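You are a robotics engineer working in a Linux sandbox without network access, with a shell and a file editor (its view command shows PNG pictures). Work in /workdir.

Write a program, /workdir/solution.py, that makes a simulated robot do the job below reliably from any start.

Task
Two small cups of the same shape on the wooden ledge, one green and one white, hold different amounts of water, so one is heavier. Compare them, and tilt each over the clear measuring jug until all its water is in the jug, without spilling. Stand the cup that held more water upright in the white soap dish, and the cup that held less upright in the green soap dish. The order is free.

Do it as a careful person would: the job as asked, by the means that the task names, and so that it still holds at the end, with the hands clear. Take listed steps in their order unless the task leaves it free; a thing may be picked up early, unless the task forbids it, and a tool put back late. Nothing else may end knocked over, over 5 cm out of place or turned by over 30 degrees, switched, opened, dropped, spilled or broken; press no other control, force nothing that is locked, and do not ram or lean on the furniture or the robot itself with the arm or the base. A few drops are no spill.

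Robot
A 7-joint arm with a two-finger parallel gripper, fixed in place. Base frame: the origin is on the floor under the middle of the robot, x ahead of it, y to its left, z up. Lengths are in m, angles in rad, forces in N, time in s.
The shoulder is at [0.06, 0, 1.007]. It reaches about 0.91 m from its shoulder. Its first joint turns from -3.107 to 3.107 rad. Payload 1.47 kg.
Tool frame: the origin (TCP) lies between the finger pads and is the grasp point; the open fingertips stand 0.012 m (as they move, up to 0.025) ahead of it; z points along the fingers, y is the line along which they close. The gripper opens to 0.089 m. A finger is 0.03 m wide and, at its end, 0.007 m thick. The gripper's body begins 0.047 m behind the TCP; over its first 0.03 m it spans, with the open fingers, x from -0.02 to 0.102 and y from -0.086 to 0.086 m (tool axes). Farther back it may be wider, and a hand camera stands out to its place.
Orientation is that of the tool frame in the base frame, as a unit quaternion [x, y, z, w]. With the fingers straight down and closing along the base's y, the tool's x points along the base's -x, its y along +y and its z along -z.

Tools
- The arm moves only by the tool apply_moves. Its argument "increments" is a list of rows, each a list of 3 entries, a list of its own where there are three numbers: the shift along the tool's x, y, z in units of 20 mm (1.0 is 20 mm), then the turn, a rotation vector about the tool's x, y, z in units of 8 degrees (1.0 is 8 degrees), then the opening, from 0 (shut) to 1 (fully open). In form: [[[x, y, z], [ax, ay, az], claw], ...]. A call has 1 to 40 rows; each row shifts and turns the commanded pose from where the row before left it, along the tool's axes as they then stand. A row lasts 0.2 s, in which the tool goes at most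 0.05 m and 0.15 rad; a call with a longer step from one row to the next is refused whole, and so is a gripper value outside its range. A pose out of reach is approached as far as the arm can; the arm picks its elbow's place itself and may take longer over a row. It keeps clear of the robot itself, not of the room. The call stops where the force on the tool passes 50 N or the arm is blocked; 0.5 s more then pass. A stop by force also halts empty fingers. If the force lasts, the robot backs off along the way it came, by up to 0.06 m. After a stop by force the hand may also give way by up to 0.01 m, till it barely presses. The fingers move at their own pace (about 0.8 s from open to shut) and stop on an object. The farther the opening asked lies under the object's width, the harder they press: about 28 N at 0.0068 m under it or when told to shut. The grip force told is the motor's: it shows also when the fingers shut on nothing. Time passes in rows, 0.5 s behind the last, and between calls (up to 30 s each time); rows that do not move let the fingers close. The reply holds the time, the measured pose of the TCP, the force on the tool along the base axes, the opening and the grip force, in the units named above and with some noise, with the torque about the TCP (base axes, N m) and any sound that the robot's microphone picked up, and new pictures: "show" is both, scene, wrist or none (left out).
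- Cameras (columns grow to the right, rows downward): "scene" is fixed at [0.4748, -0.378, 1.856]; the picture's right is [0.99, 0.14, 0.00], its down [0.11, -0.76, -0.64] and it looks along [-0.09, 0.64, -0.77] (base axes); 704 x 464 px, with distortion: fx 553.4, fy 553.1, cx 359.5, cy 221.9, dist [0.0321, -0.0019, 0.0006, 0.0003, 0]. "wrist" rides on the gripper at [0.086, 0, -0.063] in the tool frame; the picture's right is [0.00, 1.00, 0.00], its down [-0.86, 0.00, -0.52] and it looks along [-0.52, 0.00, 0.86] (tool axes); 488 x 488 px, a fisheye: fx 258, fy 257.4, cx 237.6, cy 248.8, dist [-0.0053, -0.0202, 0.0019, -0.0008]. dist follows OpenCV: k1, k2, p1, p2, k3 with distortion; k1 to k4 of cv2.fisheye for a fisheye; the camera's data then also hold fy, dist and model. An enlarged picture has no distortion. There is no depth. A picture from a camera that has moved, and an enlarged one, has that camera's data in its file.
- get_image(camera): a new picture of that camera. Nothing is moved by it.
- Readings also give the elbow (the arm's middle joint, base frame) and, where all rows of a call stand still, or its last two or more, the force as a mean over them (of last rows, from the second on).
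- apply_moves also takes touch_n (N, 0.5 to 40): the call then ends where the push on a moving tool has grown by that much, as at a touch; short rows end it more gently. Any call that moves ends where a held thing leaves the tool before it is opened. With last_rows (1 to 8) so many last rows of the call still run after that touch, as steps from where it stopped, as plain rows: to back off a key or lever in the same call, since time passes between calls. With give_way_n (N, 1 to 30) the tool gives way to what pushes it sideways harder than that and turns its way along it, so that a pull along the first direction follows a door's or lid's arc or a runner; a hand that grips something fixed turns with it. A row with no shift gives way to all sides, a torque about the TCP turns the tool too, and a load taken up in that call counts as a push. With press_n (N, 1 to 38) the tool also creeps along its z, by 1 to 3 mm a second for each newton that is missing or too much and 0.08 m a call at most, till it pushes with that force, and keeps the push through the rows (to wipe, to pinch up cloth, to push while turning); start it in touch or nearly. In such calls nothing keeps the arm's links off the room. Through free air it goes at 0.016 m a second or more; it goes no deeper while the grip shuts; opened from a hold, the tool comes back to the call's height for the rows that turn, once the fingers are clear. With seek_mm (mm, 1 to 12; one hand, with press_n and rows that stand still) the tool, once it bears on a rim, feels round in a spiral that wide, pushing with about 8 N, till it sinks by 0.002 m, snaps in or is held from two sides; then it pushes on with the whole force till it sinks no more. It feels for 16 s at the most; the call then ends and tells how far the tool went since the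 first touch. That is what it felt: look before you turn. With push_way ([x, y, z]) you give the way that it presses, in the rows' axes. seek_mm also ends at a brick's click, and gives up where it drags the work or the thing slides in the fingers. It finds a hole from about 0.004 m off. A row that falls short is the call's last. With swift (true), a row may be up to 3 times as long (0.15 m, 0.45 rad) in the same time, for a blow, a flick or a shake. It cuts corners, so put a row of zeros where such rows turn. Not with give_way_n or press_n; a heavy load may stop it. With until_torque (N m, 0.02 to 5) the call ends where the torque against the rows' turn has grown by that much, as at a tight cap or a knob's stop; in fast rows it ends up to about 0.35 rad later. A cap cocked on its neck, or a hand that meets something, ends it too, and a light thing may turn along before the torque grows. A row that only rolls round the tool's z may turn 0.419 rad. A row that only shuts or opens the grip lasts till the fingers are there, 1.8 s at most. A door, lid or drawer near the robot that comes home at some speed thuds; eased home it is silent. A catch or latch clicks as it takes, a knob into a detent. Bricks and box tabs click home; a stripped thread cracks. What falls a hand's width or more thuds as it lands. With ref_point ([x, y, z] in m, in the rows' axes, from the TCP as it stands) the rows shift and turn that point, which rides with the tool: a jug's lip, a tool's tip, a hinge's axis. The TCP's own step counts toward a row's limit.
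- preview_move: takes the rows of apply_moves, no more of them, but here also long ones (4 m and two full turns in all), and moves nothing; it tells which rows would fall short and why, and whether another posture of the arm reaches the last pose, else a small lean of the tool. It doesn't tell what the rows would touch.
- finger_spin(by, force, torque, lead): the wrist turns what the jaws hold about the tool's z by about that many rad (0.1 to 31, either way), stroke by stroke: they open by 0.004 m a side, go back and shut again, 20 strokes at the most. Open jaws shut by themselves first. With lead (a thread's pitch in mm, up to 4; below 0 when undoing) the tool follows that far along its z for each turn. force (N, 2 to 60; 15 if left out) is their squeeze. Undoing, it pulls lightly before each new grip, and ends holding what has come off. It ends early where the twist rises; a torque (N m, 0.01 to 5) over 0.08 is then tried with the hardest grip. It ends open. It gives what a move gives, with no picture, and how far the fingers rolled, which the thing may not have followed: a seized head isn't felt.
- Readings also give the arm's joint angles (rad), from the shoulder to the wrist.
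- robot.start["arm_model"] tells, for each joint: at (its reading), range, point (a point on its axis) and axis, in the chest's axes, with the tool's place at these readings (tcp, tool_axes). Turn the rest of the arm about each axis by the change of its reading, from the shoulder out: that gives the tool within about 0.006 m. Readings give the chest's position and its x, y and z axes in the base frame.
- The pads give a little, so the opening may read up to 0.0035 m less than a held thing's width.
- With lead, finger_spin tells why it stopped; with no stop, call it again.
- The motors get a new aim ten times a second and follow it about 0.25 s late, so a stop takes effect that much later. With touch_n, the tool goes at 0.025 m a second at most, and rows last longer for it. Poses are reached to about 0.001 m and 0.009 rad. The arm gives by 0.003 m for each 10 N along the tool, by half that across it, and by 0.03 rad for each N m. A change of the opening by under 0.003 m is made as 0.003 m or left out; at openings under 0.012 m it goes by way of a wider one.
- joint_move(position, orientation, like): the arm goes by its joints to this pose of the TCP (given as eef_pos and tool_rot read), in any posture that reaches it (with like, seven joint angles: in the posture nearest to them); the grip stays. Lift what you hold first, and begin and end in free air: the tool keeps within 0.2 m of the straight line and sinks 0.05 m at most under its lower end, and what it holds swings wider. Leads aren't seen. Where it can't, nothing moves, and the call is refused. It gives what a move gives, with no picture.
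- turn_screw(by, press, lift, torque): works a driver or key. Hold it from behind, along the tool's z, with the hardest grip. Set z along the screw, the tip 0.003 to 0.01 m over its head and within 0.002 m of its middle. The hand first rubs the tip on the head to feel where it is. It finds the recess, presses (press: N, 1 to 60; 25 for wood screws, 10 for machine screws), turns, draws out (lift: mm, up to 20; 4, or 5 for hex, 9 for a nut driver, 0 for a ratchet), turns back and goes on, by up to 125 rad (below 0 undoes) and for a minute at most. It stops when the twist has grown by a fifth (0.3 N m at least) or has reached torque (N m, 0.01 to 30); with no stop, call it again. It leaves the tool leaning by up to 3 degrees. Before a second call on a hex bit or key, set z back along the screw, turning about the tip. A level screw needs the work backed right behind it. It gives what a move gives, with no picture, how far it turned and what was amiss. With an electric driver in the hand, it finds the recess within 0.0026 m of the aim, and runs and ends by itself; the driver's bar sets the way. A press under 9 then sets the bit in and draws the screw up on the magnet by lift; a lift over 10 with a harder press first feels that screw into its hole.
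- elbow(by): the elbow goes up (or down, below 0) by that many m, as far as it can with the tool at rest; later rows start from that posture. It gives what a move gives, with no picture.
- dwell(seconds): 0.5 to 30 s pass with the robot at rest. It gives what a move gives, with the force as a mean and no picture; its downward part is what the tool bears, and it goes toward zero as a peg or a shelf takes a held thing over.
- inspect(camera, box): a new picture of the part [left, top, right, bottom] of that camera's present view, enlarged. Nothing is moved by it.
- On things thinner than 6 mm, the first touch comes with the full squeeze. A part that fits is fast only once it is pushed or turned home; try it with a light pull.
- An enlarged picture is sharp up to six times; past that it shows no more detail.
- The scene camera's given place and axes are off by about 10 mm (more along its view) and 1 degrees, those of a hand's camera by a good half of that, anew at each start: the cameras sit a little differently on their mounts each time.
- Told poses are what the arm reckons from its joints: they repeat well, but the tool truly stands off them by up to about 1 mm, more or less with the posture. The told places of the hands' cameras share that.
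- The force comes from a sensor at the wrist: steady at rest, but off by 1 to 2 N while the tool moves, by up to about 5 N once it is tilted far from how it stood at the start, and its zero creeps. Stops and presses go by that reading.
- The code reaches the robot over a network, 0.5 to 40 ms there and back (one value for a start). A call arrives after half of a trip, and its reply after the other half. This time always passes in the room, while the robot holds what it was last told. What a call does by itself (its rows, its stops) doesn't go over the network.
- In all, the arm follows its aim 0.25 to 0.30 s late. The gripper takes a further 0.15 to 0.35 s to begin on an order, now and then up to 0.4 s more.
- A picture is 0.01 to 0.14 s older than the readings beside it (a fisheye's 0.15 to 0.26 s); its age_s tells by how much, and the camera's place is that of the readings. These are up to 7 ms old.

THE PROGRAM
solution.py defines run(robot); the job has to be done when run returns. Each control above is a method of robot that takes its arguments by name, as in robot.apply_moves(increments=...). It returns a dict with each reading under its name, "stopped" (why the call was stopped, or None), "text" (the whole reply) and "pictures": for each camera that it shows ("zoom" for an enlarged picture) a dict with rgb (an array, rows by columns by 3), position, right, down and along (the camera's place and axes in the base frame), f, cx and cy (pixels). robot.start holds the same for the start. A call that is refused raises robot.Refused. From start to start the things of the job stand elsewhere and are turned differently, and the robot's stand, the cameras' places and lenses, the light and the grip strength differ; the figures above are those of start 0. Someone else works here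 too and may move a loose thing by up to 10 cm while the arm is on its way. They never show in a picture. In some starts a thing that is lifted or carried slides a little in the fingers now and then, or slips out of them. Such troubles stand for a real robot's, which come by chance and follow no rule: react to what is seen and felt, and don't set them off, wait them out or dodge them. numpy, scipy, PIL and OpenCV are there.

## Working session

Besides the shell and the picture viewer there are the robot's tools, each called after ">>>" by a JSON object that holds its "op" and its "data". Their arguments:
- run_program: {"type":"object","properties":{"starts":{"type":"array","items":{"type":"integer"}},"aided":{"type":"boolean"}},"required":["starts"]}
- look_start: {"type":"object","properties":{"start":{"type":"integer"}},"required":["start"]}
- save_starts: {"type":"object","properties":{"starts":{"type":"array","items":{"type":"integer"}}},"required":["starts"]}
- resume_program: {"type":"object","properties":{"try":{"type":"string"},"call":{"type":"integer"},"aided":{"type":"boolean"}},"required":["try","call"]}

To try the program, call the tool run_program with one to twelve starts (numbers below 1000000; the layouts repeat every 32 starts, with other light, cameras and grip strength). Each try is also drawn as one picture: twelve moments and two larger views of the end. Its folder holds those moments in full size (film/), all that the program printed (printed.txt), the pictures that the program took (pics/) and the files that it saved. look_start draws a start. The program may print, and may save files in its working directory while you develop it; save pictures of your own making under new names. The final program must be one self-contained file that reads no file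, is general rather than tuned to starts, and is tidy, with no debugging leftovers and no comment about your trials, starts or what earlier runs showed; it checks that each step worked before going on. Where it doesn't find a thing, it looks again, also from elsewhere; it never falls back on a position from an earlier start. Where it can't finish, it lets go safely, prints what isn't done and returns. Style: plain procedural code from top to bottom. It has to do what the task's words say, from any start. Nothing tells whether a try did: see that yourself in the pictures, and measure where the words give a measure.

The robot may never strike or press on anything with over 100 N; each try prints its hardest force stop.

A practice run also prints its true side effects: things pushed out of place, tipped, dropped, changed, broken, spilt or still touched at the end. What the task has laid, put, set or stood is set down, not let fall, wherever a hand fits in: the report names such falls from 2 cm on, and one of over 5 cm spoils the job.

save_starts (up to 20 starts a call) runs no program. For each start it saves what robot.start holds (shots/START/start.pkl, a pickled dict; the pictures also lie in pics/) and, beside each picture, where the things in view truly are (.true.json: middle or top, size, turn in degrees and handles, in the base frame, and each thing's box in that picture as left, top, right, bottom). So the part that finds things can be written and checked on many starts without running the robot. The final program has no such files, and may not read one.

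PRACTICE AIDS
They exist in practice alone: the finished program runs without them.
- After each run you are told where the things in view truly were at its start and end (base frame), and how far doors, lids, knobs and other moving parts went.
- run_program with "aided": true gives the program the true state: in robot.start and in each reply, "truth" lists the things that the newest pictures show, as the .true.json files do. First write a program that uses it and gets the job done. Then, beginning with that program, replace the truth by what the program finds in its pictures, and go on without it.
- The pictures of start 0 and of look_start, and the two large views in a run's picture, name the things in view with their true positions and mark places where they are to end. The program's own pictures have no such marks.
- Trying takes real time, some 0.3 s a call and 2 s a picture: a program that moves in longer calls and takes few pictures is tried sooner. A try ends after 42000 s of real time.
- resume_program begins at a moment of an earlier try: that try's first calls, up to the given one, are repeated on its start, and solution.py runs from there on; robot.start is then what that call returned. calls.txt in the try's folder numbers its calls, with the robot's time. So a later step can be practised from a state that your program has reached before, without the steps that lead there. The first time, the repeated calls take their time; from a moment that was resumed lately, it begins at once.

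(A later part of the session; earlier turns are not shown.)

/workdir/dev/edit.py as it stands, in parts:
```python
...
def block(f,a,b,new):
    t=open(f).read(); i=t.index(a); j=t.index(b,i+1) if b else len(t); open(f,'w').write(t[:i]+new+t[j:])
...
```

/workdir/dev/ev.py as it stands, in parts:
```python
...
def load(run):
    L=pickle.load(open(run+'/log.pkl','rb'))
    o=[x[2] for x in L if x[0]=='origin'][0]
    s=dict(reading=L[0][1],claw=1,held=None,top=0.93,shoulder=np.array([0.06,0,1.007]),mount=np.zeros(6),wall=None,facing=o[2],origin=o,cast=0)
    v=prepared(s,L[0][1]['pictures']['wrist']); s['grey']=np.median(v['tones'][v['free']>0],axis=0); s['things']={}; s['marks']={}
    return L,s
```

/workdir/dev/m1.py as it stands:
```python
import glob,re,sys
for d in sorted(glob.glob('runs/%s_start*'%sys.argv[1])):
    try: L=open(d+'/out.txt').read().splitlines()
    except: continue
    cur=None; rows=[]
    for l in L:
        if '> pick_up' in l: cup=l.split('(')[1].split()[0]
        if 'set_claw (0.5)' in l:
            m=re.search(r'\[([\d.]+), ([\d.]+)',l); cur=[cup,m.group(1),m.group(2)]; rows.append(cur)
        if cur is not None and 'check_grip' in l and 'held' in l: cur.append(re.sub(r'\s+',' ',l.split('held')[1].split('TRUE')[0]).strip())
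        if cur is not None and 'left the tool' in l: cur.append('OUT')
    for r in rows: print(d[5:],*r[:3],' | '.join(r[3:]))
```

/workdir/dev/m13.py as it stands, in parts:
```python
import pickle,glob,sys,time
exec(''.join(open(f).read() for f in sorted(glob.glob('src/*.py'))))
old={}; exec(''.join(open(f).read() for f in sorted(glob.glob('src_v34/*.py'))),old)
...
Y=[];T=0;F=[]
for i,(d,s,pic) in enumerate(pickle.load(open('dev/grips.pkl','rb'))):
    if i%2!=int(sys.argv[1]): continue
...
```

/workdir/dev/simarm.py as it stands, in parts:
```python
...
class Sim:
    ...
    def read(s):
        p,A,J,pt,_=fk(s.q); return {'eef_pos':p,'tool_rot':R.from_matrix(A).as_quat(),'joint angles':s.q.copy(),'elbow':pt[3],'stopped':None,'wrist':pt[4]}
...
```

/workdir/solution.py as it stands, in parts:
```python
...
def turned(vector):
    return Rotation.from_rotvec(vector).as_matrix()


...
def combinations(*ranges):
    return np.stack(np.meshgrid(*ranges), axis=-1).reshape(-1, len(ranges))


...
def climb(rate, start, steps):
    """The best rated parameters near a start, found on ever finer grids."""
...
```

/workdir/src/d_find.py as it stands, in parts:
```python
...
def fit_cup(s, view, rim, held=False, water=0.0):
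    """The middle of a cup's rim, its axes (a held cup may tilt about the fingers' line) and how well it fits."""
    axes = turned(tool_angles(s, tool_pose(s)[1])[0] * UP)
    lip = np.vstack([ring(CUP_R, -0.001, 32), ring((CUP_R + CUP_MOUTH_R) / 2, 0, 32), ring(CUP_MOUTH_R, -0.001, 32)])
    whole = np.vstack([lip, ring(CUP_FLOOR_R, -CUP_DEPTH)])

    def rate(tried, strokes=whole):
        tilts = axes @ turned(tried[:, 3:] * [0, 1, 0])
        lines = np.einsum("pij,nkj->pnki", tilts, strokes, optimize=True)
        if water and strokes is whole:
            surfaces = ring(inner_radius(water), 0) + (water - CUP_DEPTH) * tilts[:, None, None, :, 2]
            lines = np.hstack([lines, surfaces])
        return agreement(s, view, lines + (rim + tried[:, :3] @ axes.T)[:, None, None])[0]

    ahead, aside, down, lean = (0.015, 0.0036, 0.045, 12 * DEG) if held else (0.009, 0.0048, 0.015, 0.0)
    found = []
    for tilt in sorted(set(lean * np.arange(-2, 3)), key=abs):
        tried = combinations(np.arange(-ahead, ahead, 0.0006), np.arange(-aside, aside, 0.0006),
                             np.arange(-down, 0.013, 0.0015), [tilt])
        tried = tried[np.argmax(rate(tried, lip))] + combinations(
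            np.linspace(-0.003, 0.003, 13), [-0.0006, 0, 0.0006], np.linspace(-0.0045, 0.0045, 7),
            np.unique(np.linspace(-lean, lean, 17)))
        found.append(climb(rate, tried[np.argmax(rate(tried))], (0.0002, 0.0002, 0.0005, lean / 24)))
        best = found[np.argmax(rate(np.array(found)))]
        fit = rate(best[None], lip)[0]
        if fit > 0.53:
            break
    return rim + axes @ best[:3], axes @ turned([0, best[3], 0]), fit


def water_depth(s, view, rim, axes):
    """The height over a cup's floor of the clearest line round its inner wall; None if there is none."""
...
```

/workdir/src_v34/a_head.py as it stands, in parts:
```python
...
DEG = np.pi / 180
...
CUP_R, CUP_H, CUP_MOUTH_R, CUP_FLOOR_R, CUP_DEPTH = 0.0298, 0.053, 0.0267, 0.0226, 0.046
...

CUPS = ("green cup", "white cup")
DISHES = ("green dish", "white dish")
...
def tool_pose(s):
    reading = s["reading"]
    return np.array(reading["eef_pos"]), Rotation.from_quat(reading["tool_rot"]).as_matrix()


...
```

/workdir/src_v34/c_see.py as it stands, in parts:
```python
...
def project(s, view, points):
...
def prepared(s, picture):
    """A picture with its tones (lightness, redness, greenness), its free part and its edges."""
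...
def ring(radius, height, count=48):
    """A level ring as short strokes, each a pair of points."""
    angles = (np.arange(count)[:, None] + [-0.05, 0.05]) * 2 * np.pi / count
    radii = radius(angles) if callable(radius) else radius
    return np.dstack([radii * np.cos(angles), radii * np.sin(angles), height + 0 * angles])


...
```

```bash
cd /workdir && cat > dev/m14.py <<'E'
import pickle,glob,sys,time
exec(''.join(open(f).read() for f in sorted(glob.glob('src/*.py'))).replace('''        best = found[np.argmax''','''        print(tilt/DEG,tried.mean(0)*[1e3,1e3,1e3,1/DEG],rate(tried.mean(0)[None],lip)*100,'->',found[-1]*[1e3,1e3,1e3,1/DEG],rate(found[-1][None],lip)*100,rate(found[-1][None])*100)
        best = found[np.argmax'''))
np.set_printoptions(precision=1,suppress=True,linewidth=200)
G=pickle.load(open('dev/grips.pkl','rb')); ims=[]
for i in map(int,sys.argv[1:]):
    d,s,pic=G[i]
    place,axes=tool_pose(s); rim=place+axes@[s['held'][0],0,s['held'][1]]
    v=prepared(s,pic); cup=max(CUPS,key=lambda c:(c=='green cup')==(np.median(v['tones'][150:-150,150:-150,2])-s['grey'][2]>0.15))
    print(i,s['water'][cup]); a=fit_cup(s,v,rim,True,s['water'][cup]); im=pic['rgb'].copy()
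    for r,h in((CUP_R,-.001),(CUP_MOUTH_R,-.001),(CUP_FLOOR_R,-CUP_DEPTH)):
        for p in project(s,v,a[0]+ring(r,h)[:,0]@a[1].T): cv2.circle(im,p.round().astype(int).tolist(),1,(255,0,0),-1)
    ims.append(im)
cv2.imwrite('dev/m14.png',np.hstack(ims)[...,::-1])
E
python3 dev/m14.py 357 138 351 158
```

```text
357 -0.001
0.0 [-6.6 -0.6  0.   0. ] [43.6] -> [ -8.2  -1.6   3.  -10.8] [28.6] [38.]
-12.0 [ -7.8   0.6   4.5 -12. ] [47.8] -> [-8.7 -0.2 -0.3 -6.6] [50.1] [34.4]
12.0 [-5.4  0.6 -3.  12. ] [37.9] -> [-5.3  0.2  3.1 -1.6] [46.2] [31.6]
-24.0 [ -6.6   0.6  12.  -24. ] [31.7] -> [ -6.4   0.9   7.5 -12.6] [41.7] [27.4]
24.0 [-3. -0. -3. 24.] [39.5] -> [-0.6 -0.1  1.1 37.2] [43.3] [27.1]
138 0.0
0.0 [ -4.8   1.8 -42.    0. ] [20.7] -> [ -7.2   1.8 -42.1  12.7] [21.7] [22.1]
-12.0 [-13.2   2.4   9.  -12. ] [33.4] -> [-15.    2.3   9.1 -14.4] [38.2] [23.9]
12.0 [ -4.8  -0.6 -39.   12. ] [23.] -> [ -3.8  -0.  -36.5  16.2] [26.] [23.]
-24.0 [-14.4   0.6   3.  -24. ] [19.5] -> [-16.2  -0.6   7.7 -12.4] [36.1] [24.2]
24.0 [ -5.4   2.4 -40.5  24. ] [26.2] -> [ -5.3   2.4 -38.7  14.6] [25.4] [25.3]
351 -0.0005
0.0 [-0.6 -1.2  4.5  0. ] [52.8] -> [-3.2 -2.1  0.9 -5.1] [43.2] [57.1]
-12.0 [ -3.6  -0.6   4.5 -12. ] [52.5] -> [-3.2 -1.8  1.9 -5.4] [43.] [55.2]
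12.0 [ 0.6 -1.2  3.  12. ] [49.9] -> [ 0.5 -2.   1.  -0.8] [31.7] [51.3]
-24.0 [-11.4  -0.6  -4.5 -24. ] [39.9] -> [ -8.4  -1.1  -5.3 -12.7] [38.5] [37.7]
24.0 [ 1.8 -1.2  4.5 24. ] [51.6] -> [ 0.6 -1.1  3.4 12.4] [51.6] [30.6]
158 0.0
0.0 [-15.   -1.2  -7.5   0. ] [38.2] -> [-14.6  -1.2  -2.5  -6.8] [44.5] [36.9]
-12.0 [-13.8  -1.8   1.5 -12. ] [51.1] -> [-14.7  -1.2  -1.3  -8.7] [47.4] [37.4]
12.0 [-15.   -1.2  -7.5  12. ] [35.8] -> [-15.2  -0.6  -6.7  -1.2] [42.1] [32.6]
-24.0 [-13.2   1.8  12.  -24. ] [32.1] -> [-12.5   0.9   6.7 -16. ] [36.8] [32.]
24.0 [-13.2  -1.2  -7.5  24. ] [36.7] -> [-10.1  -1.2  -5.5  36.6] [36.7] [30.6]
```

View /workdir/dev/m14.png

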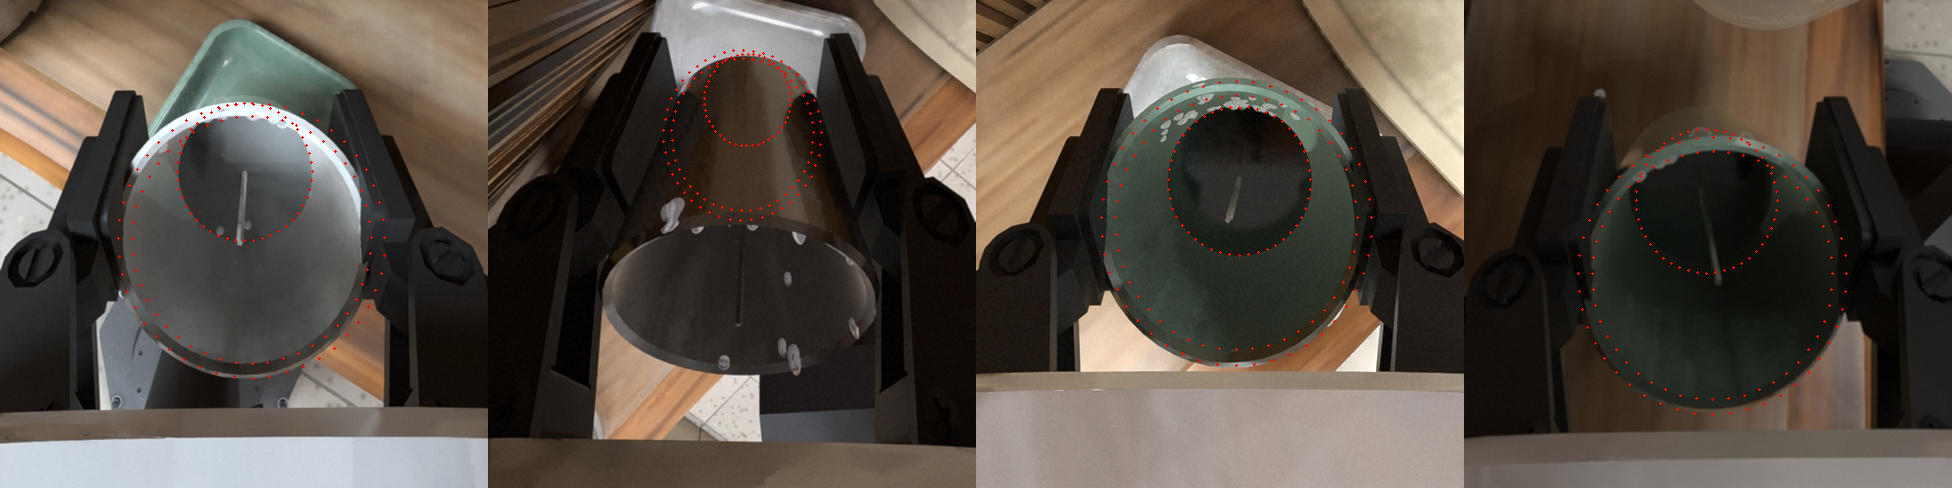

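```bash
cd /workdir && python3 - <<'E'
import sys; sys.path.insert(0,'/workdir/dev')
from edit import *
block(D,'    ahead, aside, down, lean =','def water_depth(','''    ahead, aside, down, lean = (0.012, 0.0036, 0.045, 24 * DEG) if held else (0.009, 0.0048, 0.015, 0.0)
    tried = combinations(np.arange(-ahead, ahead, 0.0006), np.arange(-aside, aside, 0.0006),
                         np.arange(-down, 0.01, 0.0015), [0.0])
    tried = tried[np.argmax(rate(tried, lip))] + combinations(
        np.linspace(-0.003, 0.003, 13), [-0.0006, 0, 0.0006], np.linspace(-0.0045, 0.0045, 7),
        np.arange(-lean, lean + 0.01, 1.5 * DEG))
    best = climb(rate, tried[np.argmax(rate(tried))], (0.0002, 0.0002, 0.0005, min(lean, 0.5 * DEG)))
    fit = max(rate(best[None], strokes)[0] for strokes in (lip, whole))
    return rim + axes @ best[:3], axes @ turned([0, best[3], 0]), fit


''')
E
cat src/*.py dev/wrap.py > solution.py; python3 -c "import ast;ast.parse(open('solution.py').read())"; sed -n '/^def fit_cup/,/^def water_depth/p' src/d_find.py
```

```text
def fit_cup(s, view, rim, held=False, water=0.0):
    """The middle of a cup's rim, its axes (a held cup may tilt about the fingers' line) and how well it fits."""
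    axes = turned(tool_angles(s, tool_pose(s)[1])[0] * UP)
    lip = np.vstack([ring(CUP_R, -0.001, 32), ring((CUP_R + CUP_MOUTH_R) / 2, 0, 32), ring(CUP_MOUTH_R, -0.001, 32)])
    whole = np.vstack([lip, ring(CUP_FLOOR_R, -CUP_DEPTH)])

    def rate(tried, strokes=whole):
        tilts = axes @ turned(tried[:, 3:] * [0, 1, 0])
        lines = np.einsum("pij,nkj->pnki", tilts, strokes, optimize=True)
        if water and strokes is whole:
            surfaces = ring(inner_radius(water), 0) + (water - CUP_DEPTH) * tilts[:, None, None, :, 2]
            lines = np.hstack([lines, surfaces])
        return agreement(s, view, lines + (rim + tried[:, :3] @ axes.T)[:, None, None])[0]

    ahead, aside, down, lean = (0.012, 0.0036, 0.045, 24 * DEG) if held else (0.009, 0.0048, 0.015, 0.0)
    tried = combinations(np.arange(-ahead, ahead, 0.0006), np.arange(-aside, aside, 0.0006),
                         np.arange(-down, 0.01, 0.0015), [0.0])
    tried = tried[np.argmax(rate(tried, lip))] + combinations(
        np.linspace(-0.003, 0.003, 13), [-0.0006, 0, 0.0006], np.linspace(-0.0045, 0.0045, 7),
        np.arange(-lean, lean + 0.01, 1.5 * DEG))
    best = climb(rate, tried[np.argmax(rate(tried))], (0.0002, 0.0002, 0.0005, min(lean, 0.5 * DEG)))
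    fit = max(rate(best[None], strokes)[0] for strokes in (lip, whole))
    return rim + axes @ best[:3], axes @ turned([0, best[3], 0]), fit


def water_depth(s, view, rim, axes):
```

>>> {"op": "run_program", "data": {"starts": [143,6,13,160,161,163,165,169,171,172]}}

```text
start 143: the program ran to its end; ended at 552 s after 258 calls; force stops 0; side effects: none; picture: runs/035_start143/film.png
truly, at the start (base frame, m): candle cup middle [0.664, 0.278, 0.956], turned -169.0 degrees; measuring jug middle [0.513, 0.348, 1.002], turned 47.0 degrees; soap dish middle [0.746, 0.17, 0.941], turned 71.0 degrees; candle cup middle [0.465, 0.496, 0.956], turned 92.0 degrees; soap dish middle [0.303, 0.515, 0.941], turned -169.0 degrees
truly, at the end (base frame, m): candle cup middle [0.745, 0.168, 0.96], turned 170.0 degrees; measuring jug middle [0.513, 0.348, 1.002], turned 47.0 degrees; soap dish middle [0.746, 0.17, 0.941], turned 71.0 degrees; candle cup middle [0.304, 0.514, 0.96], turned 76.0 degrees; soap dish middle [0.303, 0.515, 0.941], turned -169.0 degrees; toilet roll middle [0.186, 0.602, 1.172], turned -25.0 degrees; toilet roll middle [0.189, 0.629, 1.075], turned 25.0 degrees; air freshener can middle [0.278, 0.675, 1.075], turned 105.0 degrees; toilet roll middle [0.176, 0.634, 0.978], turned -15.0 degrees; tall pillar candle middle [0.196, 0.749, 1.025], turned 45.0 degrees
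green cup: 23 mm of water, white cup: 14 mm of water
The green cup is emptied into the jug and stands in the white dish.
The white cup is emptied into the jug and stands in the green dish.

start 6: the program ran to its end; ended at 339 s after 168 calls; force stops 0; side effects: none; picture: runs/035_start6/film.png
truly, at the start (base frame, m): candle cup middle [0.56, 0.153, 0.956], turned -141.0 degrees; measuring jug middle [0.514, 0.308, 1.002], turned 141.0 degrees; soap dish middle [0.639, 0.09, 0.941], turned 48.0 degrees; candle cup middle [0.427, 0.431, 0.956], turned -34.0 degrees; soap dish middle [0.283, 0.472, 0.941], turned -142.0 degrees; toilet roll middle [0.162, 0.555, 1.172], turned -25.0 degrees; toilet roll middle [0.165, 0.582, 1.075], turned 25.0 degrees; white hand towel middle [-0.057, 0.685, 1.317], its own corners [[-0.102, 0.633, 1.156], [-0.083, 0.641, 0.986], [-0.11, 0.764, 1.305], [-0.052, 0.685, 1.695]], 10% lying open; air freshener can middle [0.254, 0.629, 1.075], turned 105.0 degrees
truly, at the end (base frame, m): candle cup middle [0.637, 0.09, 0.96], turned 179.0 degrees; measuring jug middle [0.514, 0.308, 1.002], turned 141.0 degrees; soap dish middle [0.639, 0.09, 0.941], turned 48.0 degrees; candle cup middle [0.282, 0.471, 0.96], turned 12.0 degrees; soap dish middle [0.283, 0.472, 0.941], turned -142.0 degrees; toilet roll middle [0.162, 0.555, 1.172], turned -25.0 degrees; toilet roll middle [0.165, 0.582, 1.075], turned 25.0 degrees; air freshener can middle [0.254, 0.629, 1.075], turned 105.0 degrees; toilet roll middle [0.152, 0.588, 0.978], turned -15.0 degrees; tall pillar candle middle [0.172, 0.702, 1.025], turned 45.0 degrees
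green cup: 30 mm of water, white cup: 13 mm of water
The green cup is emptied into the jug and stands in the white dish.
The white cup is emptied into the jug and stands in the green dish.

start 13: the program ran to its end; ended at 345 s after 175 calls; force stops 0; side effects: none; picture: runs/035_start13/film.png
truly, at the start (base frame, m): candle cup middle [0.607, 0.133, 0.956], turned -83.0 degrees; measuring jug middle [0.483, 0.239, 1.002], turned 135.0 degrees; soap dish middle [0.704, 0.077, 0.941], turned 59.0 degrees; candle cup middle [0.366, 0.313, 0.956], turned 45.0 degrees; soap dish middle [0.32, 0.423, 0.941], turned -151.0 degrees
truly, at the end (base frame, m): candle cup middle [0.704, 0.076, 0.96], turned -115.0 degrees; measuring jug middle [0.483, 0.239, 1.002], turned 135.0 degrees; soap dish middle [0.704, 0.077, 0.941], turned 59.0 degrees; candle cup middle [0.32, 0.42, 0.96], turned 110.0 degrees; soap dish middle [0.32, 0.423, 0.941], turned -151.0 degrees; toilet roll middle [0.153, 0.494, 1.172], turned -25.0 degrees; toilet roll middle [0.156, 0.52, 1.075], turned 25.0 degrees; air freshener can middle [0.245, 0.567, 1.075], turned 105.0 degrees; toilet roll middle [0.143, 0.526, 0.978], turned -15.0 degrees; tall pillar candle middle [0.163, 0.641, 1.025], turned 45.0 degrees
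green cup: 23 mm of water, white cup: 12 mm of water
The green cup is emptied into the jug and stands in the white dish.
The white cup is emptied into the jug and stands in the green dish.

start 160: the program ran to its end; ended at 349 s after 174 calls; force stops 0; side effects: none; picture: runs/035_start160/film.png
truly, at the start (base frame, m): candle cup middle [0.53, 0.132, 0.956], turned 104.0 degrees; measuring jug middle [0.45, 0.268, 1.002], turned -147.0 degrees; soap dish middle [0.643, 0.064, 0.941], turned 45.0 degrees; candle cup middle [0.368, 0.384, 0.956], turned 162.0 degrees; soap dish middle [0.275, 0.472, 0.941], turned 161.0 degrees; toilet roll middle [0.127, 0.52, 1.172], turned -25.0 degrees; toilet roll middle [0.13, 0.547, 1.075], turned 25.0 degrees; white hand towel middle [-0.092, 0.65, 1.317], its own corners [[-0.137, 0.597, 1.156], [-0.118, 0.605, 0.986], [-0.145, 0.728, 1.305], [-0.087, 0.65, 1.695]], 10% lying open; air freshener can middle [0.219, 0.593, 1.075], turned 105.0 degrees
truly, at the end (base frame, m): candle cup middle [0.641, 0.064, 0.96], turned 73.0 degrees; measuring jug middle [0.45, 0.268, 1.002], turned -147.0 degrees; soap dish middle [0.643, 0.064, 0.941], turned 45.0 degrees; candle cup middle [0.274, 0.471, 0.96], turned -143.0 degrees; soap dish middle [0.275, 0.472, 0.941], turned 161.0 degrees; toilet roll middle [0.127, 0.52, 1.172], turned -25.0 degrees; toilet roll middle [0.13, 0.547, 1.075], turned 25.0 degrees; air freshener can middle [0.219, 0.593, 1.075], turned 105.0 degrees; toilet roll middle [0.117, 0.552, 0.978], turned -15.0 degrees; tall pillar candle middle [0.137, 0.667, 1.025], turned 45.0 degrees
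green cup: 28 mm of water, white cup: 16 mm of water
The green cup is emptied into the jug and stands in the white dish.
The white cup is emptied into the jug and stands in the green dish.

start 161: the program ran to its end; ended at 339 s after 174 calls; force stops 0; side effects: none; picture: runs/035_start161/film.png
truly, at the start (base frame, m): candle cup middle [0.537, 0.098, 0.956], turned -146.0 degrees; measuring jug middle [0.481, 0.277, 1.002], turned 137.0 degrees; soap dish middle [0.643, 0.064, 0.941], turned 45.0 degrees; candle cup middle [0.354, 0.374, 0.956], turned -73.0 degrees; soap dish middle [0.267, 0.481, 0.941], turned 61.0 degrees; toilet roll middle [0.127, 0.52, 1.172], turned -25.0 degrees
truly, at the end (base frame, m): candle cup middle [0.642, 0.059, 0.96], turned -159.0 degrees; measuring jug middle [0.481, 0.277, 1.002], turned 137.0 degrees; soap dish middle [0.643, 0.064, 0.941], turned 45.0 degrees; candle cup middle [0.269, 0.475, 0.96], turned 40.0 degrees; soap dish middle [0.268, 0.48, 0.941], turned 62.0 degrees; toilet roll middle [0.127, 0.52, 1.172], turned -25.0 degrees; toilet roll middle [0.129, 0.547, 1.075], turned 25.0 degrees; air freshener can middle [0.218, 0.593, 1.075], turned 105.0 degrees; toilet roll middle [0.117, 0.552, 0.978], turned -15.0 degrees; tall pillar candle middle [0.136, 0.667, 1.025], turned 45.0 degrees
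green cup: 26 mm of water, white cup: 15 mm of water
The green cup is emptied into the jug and stands in the white dish.
The white cup is emptied into the jug and stands in the green dish.

start 163: the program ran to its end; ended at 367 s after 180 calls; force stops 0; side effects: none; picture: runs/035_start163/film.png
truly, at the start (base frame, m): candle cup middle [0.588, 0.201, 0.956], turned -157.0 degrees; measuring jug middle [0.456, 0.265, 1.002], turned 135.0 degrees; soap dish middle [0.643, 0.064, 0.941], turned 45.0 degrees; candle cup middle [0.365, 0.372, 0.956], turned -151.0 degrees; soap dish middle [0.21, 0.412, 0.941], turned 132.0 degrees
truly, at the end (base frame, m): candle cup middle [0.645, 0.063, 0.96], turned 122.0 degrees; measuring jug middle [0.456, 0.265, 1.002], turned 135.0 degrees; soap dish middle [0.643, 0.064, 0.941], turned 45.0 degrees; candle cup middle [0.212, 0.413, 0.96], turned -32.0 degrees; soap dish middle [0.21, 0.412, 0.941], turned 132.0 degrees; toilet roll middle [0.127, 0.52, 1.172], turned -25.0 degrees; toilet roll middle [0.129, 0.547, 1.075], turned 25.0 degrees; air freshener can middle [0.218, 0.593, 1.075], turned 105.0 degrees; toilet roll middle [0.117, 0.552, 0.978], turned -15.0 degrees
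green cup: 30 mm of water, white cup: 15 mm of water
The green cup is emptied into the jug and stands in the white dish.
The white cup is emptied into the jug and stands in the green dish.

start 165: the program ran to its end; ended at 359 s after 176 calls; force stops 0; side effects: none; picture: runs/035_start165/film.png
truly, at the start (base frame, m): candle cup middle [0.415, -0.379, 0.956], turned -124.0 degrees; measuring jug middle [0.486, -0.252, 1.002], turned 153.0 degrees; soap dish middle [0.29, -0.438, 0.941], turned 105.0 degrees; candle cup middle [0.654, -0.167, 0.956], turned 153.0 degrees; soap dish middle [0.647, -0.013, 0.941], turned 126.0 degrees; toilet roll middle [0.732, 0.086, 1.172], turned -115.0 degrees
truly, at the end (base frame, m): candle cup middle [0.29, -0.438, 0.96], turned -161.0 degrees; measuring jug middle [0.486, -0.252, 1.002], turned 153.0 degrees; soap dish middle [0.29, -0.438, 0.941], turned 105.0 degrees; candle cup middle [0.647, -0.013, 0.96], turned -147.0 degrees; soap dish middle [0.647, -0.013, 0.941], turned 126.0 degrees; toilet roll middle [0.732, 0.086, 1.172], turned -115.0 degrees; toilet roll middle [0.759, 0.083, 1.075], turned -65.0 degrees; air freshener can middle [0.805, -0.006, 1.075], turned 15.0 degrees; toilet roll middle [0.764, 0.096, 0.978], turned -105.0 degrees; tall pillar candle middle [0.879, 0.076, 1.025], turned -45.0 degrees; white hand towel middle [0.862, 0.305, 1.317], its own corners [[0.809, 0.35, 1.156], [0.817, 0.331, 0.986], [0.94, 0.358, 1.305], [0.862, 0.3, 1.695]], 10% lying open
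green cup: 25 mm of water, white cup: 13 mm of water
The green cup is emptied into the jug and stands in the white dish.
The white cup is emptied into the jug and stands in the green dish.

start 169: the program ran to its end; ended at 370 s after 187 calls; force stops 0; side effects: none; picture: runs/035_start169/film.png
truly, at the start (base frame, m): candle cup middle [0.585, 0.169, 0.956], turned 148.0 degrees; measuring jug middle [0.429, 0.237, 1.002], turned 148.0 degrees; soap dish middle [0.649, 0.095, 0.941], turned -143.0 degrees; candle cup middle [0.344, 0.397, 0.956], turned -89.0 degrees; soap dish middle [0.229, 0.438, 0.941], turned 24.0 degrees
truly, at the end (base frame, m): candle cup middle [0.648, 0.094, 0.96], turned 72.0 degrees; measuring jug middle [0.429, 0.237, 1.002], turned 148.0 degrees; soap dish middle [0.649, 0.095, 0.941], turned -143.0 degrees; candle cup middle [0.228, 0.44, 0.96], turned -33.0 degrees; soap dish middle [0.229, 0.438, 0.941], turned 24.0 degrees; toilet roll middle [0.115, 0.532, 1.172], turned -25.0 degrees; toilet roll middle [0.117, 0.559, 1.075], turned 25.0 degrees; air freshener can middle [0.206, 0.605, 1.075], turned 105.0 degrees; toilet roll middle [0.105, 0.564, 0.978], turned -15.0 degrees; tall pillar candle middle [0.124, 0.679, 1.025], turned 45.0 degrees
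green cup: 29 mm of water, white cup: 16 mm of water
The green cup is emptied into the jug and stands in the white dish.
The white cup is emptied into the jug and stands in the green dish.

start 171: the program ran to its end; ended at 373 s after 192 calls; force stops 0; side effects: none; picture: runs/035_start171/film.png
truly, at the start (base frame, m): candle cup middle [0.567, 0.175, 0.956], turned 161.0 degrees; measuring jug middle [0.48, 0.269, 1.002], turned 37.0 degrees; soap dish middle [0.648, 0.098, 0.941], turned 54.0 degrees; candle cup middle [0.335, 0.373, 0.956], turned -36.0 degrees; soap dish middle [0.246, 0.426, 0.941], turned -126.0 degrees
truly, at the end (base frame, m): candle cup middle [0.646, 0.098, 0.96], turned 123.0 degrees; measuring jug middle [0.48, 0.269, 1.002], turned 37.0 degrees; soap dish middle [0.648, 0.098, 0.941], turned 54.0 degrees; candle cup middle [0.246, 0.424, 0.96], turned 36.0 degrees; soap dish middle [0.246, 0.426, 0.941], turned -126.0 degrees; toilet roll middle [0.127, 0.52, 1.172], turned -25.0 degrees; toilet roll middle [0.13, 0.547, 1.075], turned 25.0 degrees; air freshener can middle [0.219, 0.593, 1.075], turned 105.0 degrees; toilet roll middle [0.117, 0.552, 0.978], turned -15.0 degrees; tall pillar candle middle [0.137, 0.667, 1.025], turned 45.0 degrees
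green cup: 23 mm of water, white cup: 16 mm of water
The green cup is emptied into the jug and stands in the white dish.
The white cup is emptied into the jug and stands in the green dish.

start 172: the program ran to its end; ended at 370 s after 191 calls; force stops 0; side effects: none; picture: runs/035_start172/film.png
truly, at the start (base frame, m): candle cup middle [0.198, -0.545, 0.956], turned 15.0 degrees; measuring jug middle [0.279, -0.411, 1.002], turned 157.0 degrees; soap dish middle [0.143, -0.636, 0.941], turned -51.0 degrees; candle cup middle [0.459, -0.354, 0.956], turned 132.0 degrees; soap dish middle [0.499, -0.212, 0.941], turned 146.0 degrees; toilet roll middle [0.549, -0.085, 1.172], turned -115.0 degrees; toilet roll middle [0.576, -0.087, 1.075], turned -65.0 degrees; air freshener can middle [0.622, -0.177, 1.075], turned 15.0 degrees
truly, at the end (base frame, m): candle cup middle [0.143, -0.636, 0.96], turned -54.0 degrees; measuring jug middle [0.279, -0.411, 1.002], turned 157.0 degrees; soap dish middle [0.143, -0.636, 0.941], turned -51.0 degrees; candle cup middle [0.499, -0.212, 0.96], turned 161.0 degrees; soap dish middle [0.499, -0.212, 0.941], turned 146.0 degrees; toilet roll middle [0.549, -0.085, 1.172], turned -115.0 degrees; toilet roll middle [0.576, -0.087, 1.075], turned -65.0 degrees; air freshener can middle [0.622, -0.177, 1.075], turned 15.0 degrees; toilet roll middle [0.581, -0.075, 0.978], turned -105.0 degrees; tall pillar candle middle [0.696, -0.094, 1.025], turned -45.0 degrees
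green cup: 26 mm of water, white cup: 16 mm of water
The green cup is emptied into the jug and stands in the white dish.
The white cup is emptied into the jug and stands in the green dish.
```

```bash
cd /workdir && python3 dev/m1.py 035 | grep "143\|161" | cut -c1-200; echo; grep -h -A8 "> put_in" runs/035_start161/out.txt | grep -v "water_depth\|freest" | cut -c1-150; grep "< survey\|< hover" runs/035_start161/out.txt | cut -c1-150; grep -h "SHORT" runs/035*/out.txt | grep -v "changed by as much" | cut -c1-170; grep -h "UNWIND\|SOUND" runs/035*/out.txt | cut -c1-200; grep -h "< survey" runs/035*/out.txt | cut -c1-140
```

```text
035_start143 white 0.0592 27.4 [ 13.6 -15.8] 45.5 | [ 13.6 -15.8] 45.5 | [ 13.5 -16.2] 45.9 | [ 12. -16.8] 47.2
035_start143 white 0.0592 28.2 [ 4.7 -3.1] 44.8 | [ 4.7 -3.6] 44.9
035_start143 green 0.0592 27.7 [ 14.6 -13.4] 45.2 | [ 14.5 -13.4] 45.0 | [ 14. -13.4] 45.0 | [ 12.4 -15.3] 47.5
035_start143 green 0.0592 28.0 [ 4. -3.3] 45.1 | [ 3.8 -3.7] 45.1
035_start161 white 0.0587 25.0 [ 16.2 -13. ] 43.1 | [ 15.9 -13.3] 44.2 | [ 15.6 -13.2] 44.7 | [ 17.2 -11.8] 44.0
035_start161 white 0.059 24.7 [ 4.9 -4.7] 45.3 | [ 4.7 -4.8] 45.1
035_start161 green 0.0551 24.1 [ 16.6 -15.4] 43.9 | [ 16.5 -15. ] 43.5 | [ 15.9 -15.7] 44.1 | [ 16.1 -15.5] 44.2
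035_start161 green 0.0572 24.7 [ 6.2 -3.4] 44.7 | [ 6.5 -3.2] 44.3

   > put_in (white cup,green dish) t 171.6
     < level_way (white cup,[0.266 0.477 1.022],) True 
     RAISE_ELBOW [2.093, -0.412, -0.967, 2.471, -0.122, 0.185, -0.34] -> [1.569, -0.258, -0.398, 2.44, 0.614, 0.243, -0.894] None 
       < fit_cup ({},[0.266 0.477 1.029],True,-0.001) ([0.27  0.477 1.029],,0.6511) 
     < check_grip (white cup) ({},-0.0005) held [ 4.7 -4.8] 45.1
     < still_there ({},green dish) True ([0.267 0.481 1.117],0.7757,0.2638889)
     > set_down (white cup,[0.266 0.477 0.933]) t 181.5
--
   > put_in (green cup,white dish) t 304.5
     < level_way (green cup,[0.641 0.062 1.02 ],) True 
       < fit_cup ({},[0.642 0.062 1.026],True,0) ([0.643 0.057 1.026],,0.6691) 
     < check_grip (green cup) ({},-0.0015) held [ 6.5 -3.2] 44.3
     < still_there ({},white dish) True ([0.644 0.063 0.796],0.8058,0.21910265)
     > set_down (green cup,[0.643 0.062 0.931]) t 309.5
       SHORT 315.2 [ 1.2 -0.2 10.6] stopped in row 14: the force on the tool changed by as much as was asked; the commanded po 0.0572 [0.2, -0.8, -0.1
 < survey  True mount [ 6.1  5.2 12.6  8.6 14.7  1.2] top 0.9309 wall 0.605 facing 45.5
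 < hover_over  True mount [ 8.8  3.6 12.5  6.7  9.7  1.7] top 0.9282 wall 0.605 facing 45.5
 < hover_over  True mount [ 7.7  3.6 12.3  5.9 12.1  0.3] top 0.9293 wall 0.605 facing 45.5
     < hover_over  True mount [ 7.7  3.6 12.3  5.9 12.1  0.3] top 0.9293 wall 0.605 facing 45.5
     < hover_over  True mount [ 8.8  3.6 13.2  7.5 10.6  0.6] top 0.9274 wall 0.605 facing 45.5
     < hover_over  True mount [ 8.8  3.6 13.2  7.5 10.6  0.6] top 0.9274 wall 0.605 facing 45.5
     UNWIND [-1.36, -0.037, 2.347, 1.749, -0.557, 0.82, 0.918] -> [-1.326, 0.007, 2.121, 0.602, -0.007, 1.751, 0.0] None 
       UNWIND [-1.173, -0.112, 1.981, 1.203, 0.084, 1.461, 0.056] -> [-1.124, -0.002, 1.908, 0.595, 0.0, 1.759, -0.005] None 
         UNWIND [-1.276, -0.049, 2.281, 1.744, -0.639, 0.855, 1.056] -> [-1.557, 0.017, 2.381, 0.618, -0.031, 1.745, 0.007] None 
         UNWIND [-1.426, -0.07, 2.286, 1.197, 0.017, 1.466, 0.084] -> [-1.438, -0.014, 2.189, 0.585, 0.037, 1.763, -0.005] None 
         UNWIND [-1.18, -0.124, 2.101, 1.201, 0.037, 1.445, 0.162] -> [-1.119, 0.01, 1.943, 0.606, -0.037, 1.752, 0.012] None 
       UNWIND [-1.677, 0.194, 2.419, 1.396, -0.101, 1.454, -0.075] -> [-1.714, -0.033, 2.424, 0.552, 0.072, 1.778, -0.016] None 
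     UNWIND [-1.388, 0.253, 2.55, 2.079, -0.143, 0.492, -0.009] -> [-1.674, -0.035, 2.391, 0.55, 0.066, 1.784, -0.016] None 
       UNWIND [-1.374, 0.176, 2.581, 1.398, -0.264, 1.489, 0.375] -> [-1.424, -0.005, 2.197, 0.588, 0.016, 1.761, -0.002] None 
     UNWIND [-2.114, -0.216, 2.335, 1.585, 0.733, 0.867, -0.918] -> [-1.887, -0.002, 2.676, 0.595, -0.003, 1.756, 0.005] None 
       UNWIND [-2.096, -0.162, 2.251, 1.204, 0.374, 1.464, -0.571] -> [-1.777, -0.03, 2.51, 0.555, 0.052, 1.78, -0.017] None 
     UNWIND [-2.3, -0.391, 2.313, 1.447, 0.799, 0.78, -0.757] -> [-1.852, -0.009, 2.628, 0.585, 0.012, 1.763, -0.003] None 
   UNWIND [-2.126, -0.223, 2.136, 1.185, 0.475, 1.496, -0.688] -> [-1.684, 0.01, 2.489, 0.611, -0.014, 1.754, 0.005] None 
   UNWIND [-2.313, -0.171, 2.403, 1.197, 0.382, 1.468, -0.639] -> [-1.934, 0.0, 2.721, 0.597, 0.0, 1.761, 0.002] None 
 < survey  True mount [-2.  -0.6  5.9  1.2 -2.9 11.4] top 0.9290 wall 0.613 facing 45.1
 < survey  True mount [  1.3   1.    4.5   2.9   2.  -10.4] top 0.9314 wall 0.712 facing 45.1
 < survey  True mount [-1.1 -0.1 17.4 -3.4  4.3 -4.4] top 0.9288 wall 0.610 facing 45.1
 < survey  True mount [ 6.1  5.2 12.6  8.6 14.7  1.2] top 0.9309 wall 0.605 facing 45.5
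 < survey  True mount [  2.1  -2.6   4.2 -12.3   0.  -13.4] top 0.9290 wall 0.611 facing 45.2
 < survey  True mount [ 2.2  1.5  2.6  2.9 12.8  3.9] top 0.9289 wall 0.612 facing -44.6
 < survey  True mount [ 2.3 -3.3 -5.7  1.6 -2.3  1.5] top 0.9287 wall 0.611 facing 45.3
 < survey  True mount [  1.1   0.2   9.6  -8.5 -14.7   2.9] top 0.9276 wall 0.611 facing 45.4
 < survey  True mount [-1.6 -0.9 -4.7  1.2  0.1  5.8] top 0.9311 wall 0.612 facing -44.8
 < survey  True mount [  1.3   0.1  -6.4 -16.3  -4.1  15.8] top 0.9296 wall 0.659 facing 45.3
```

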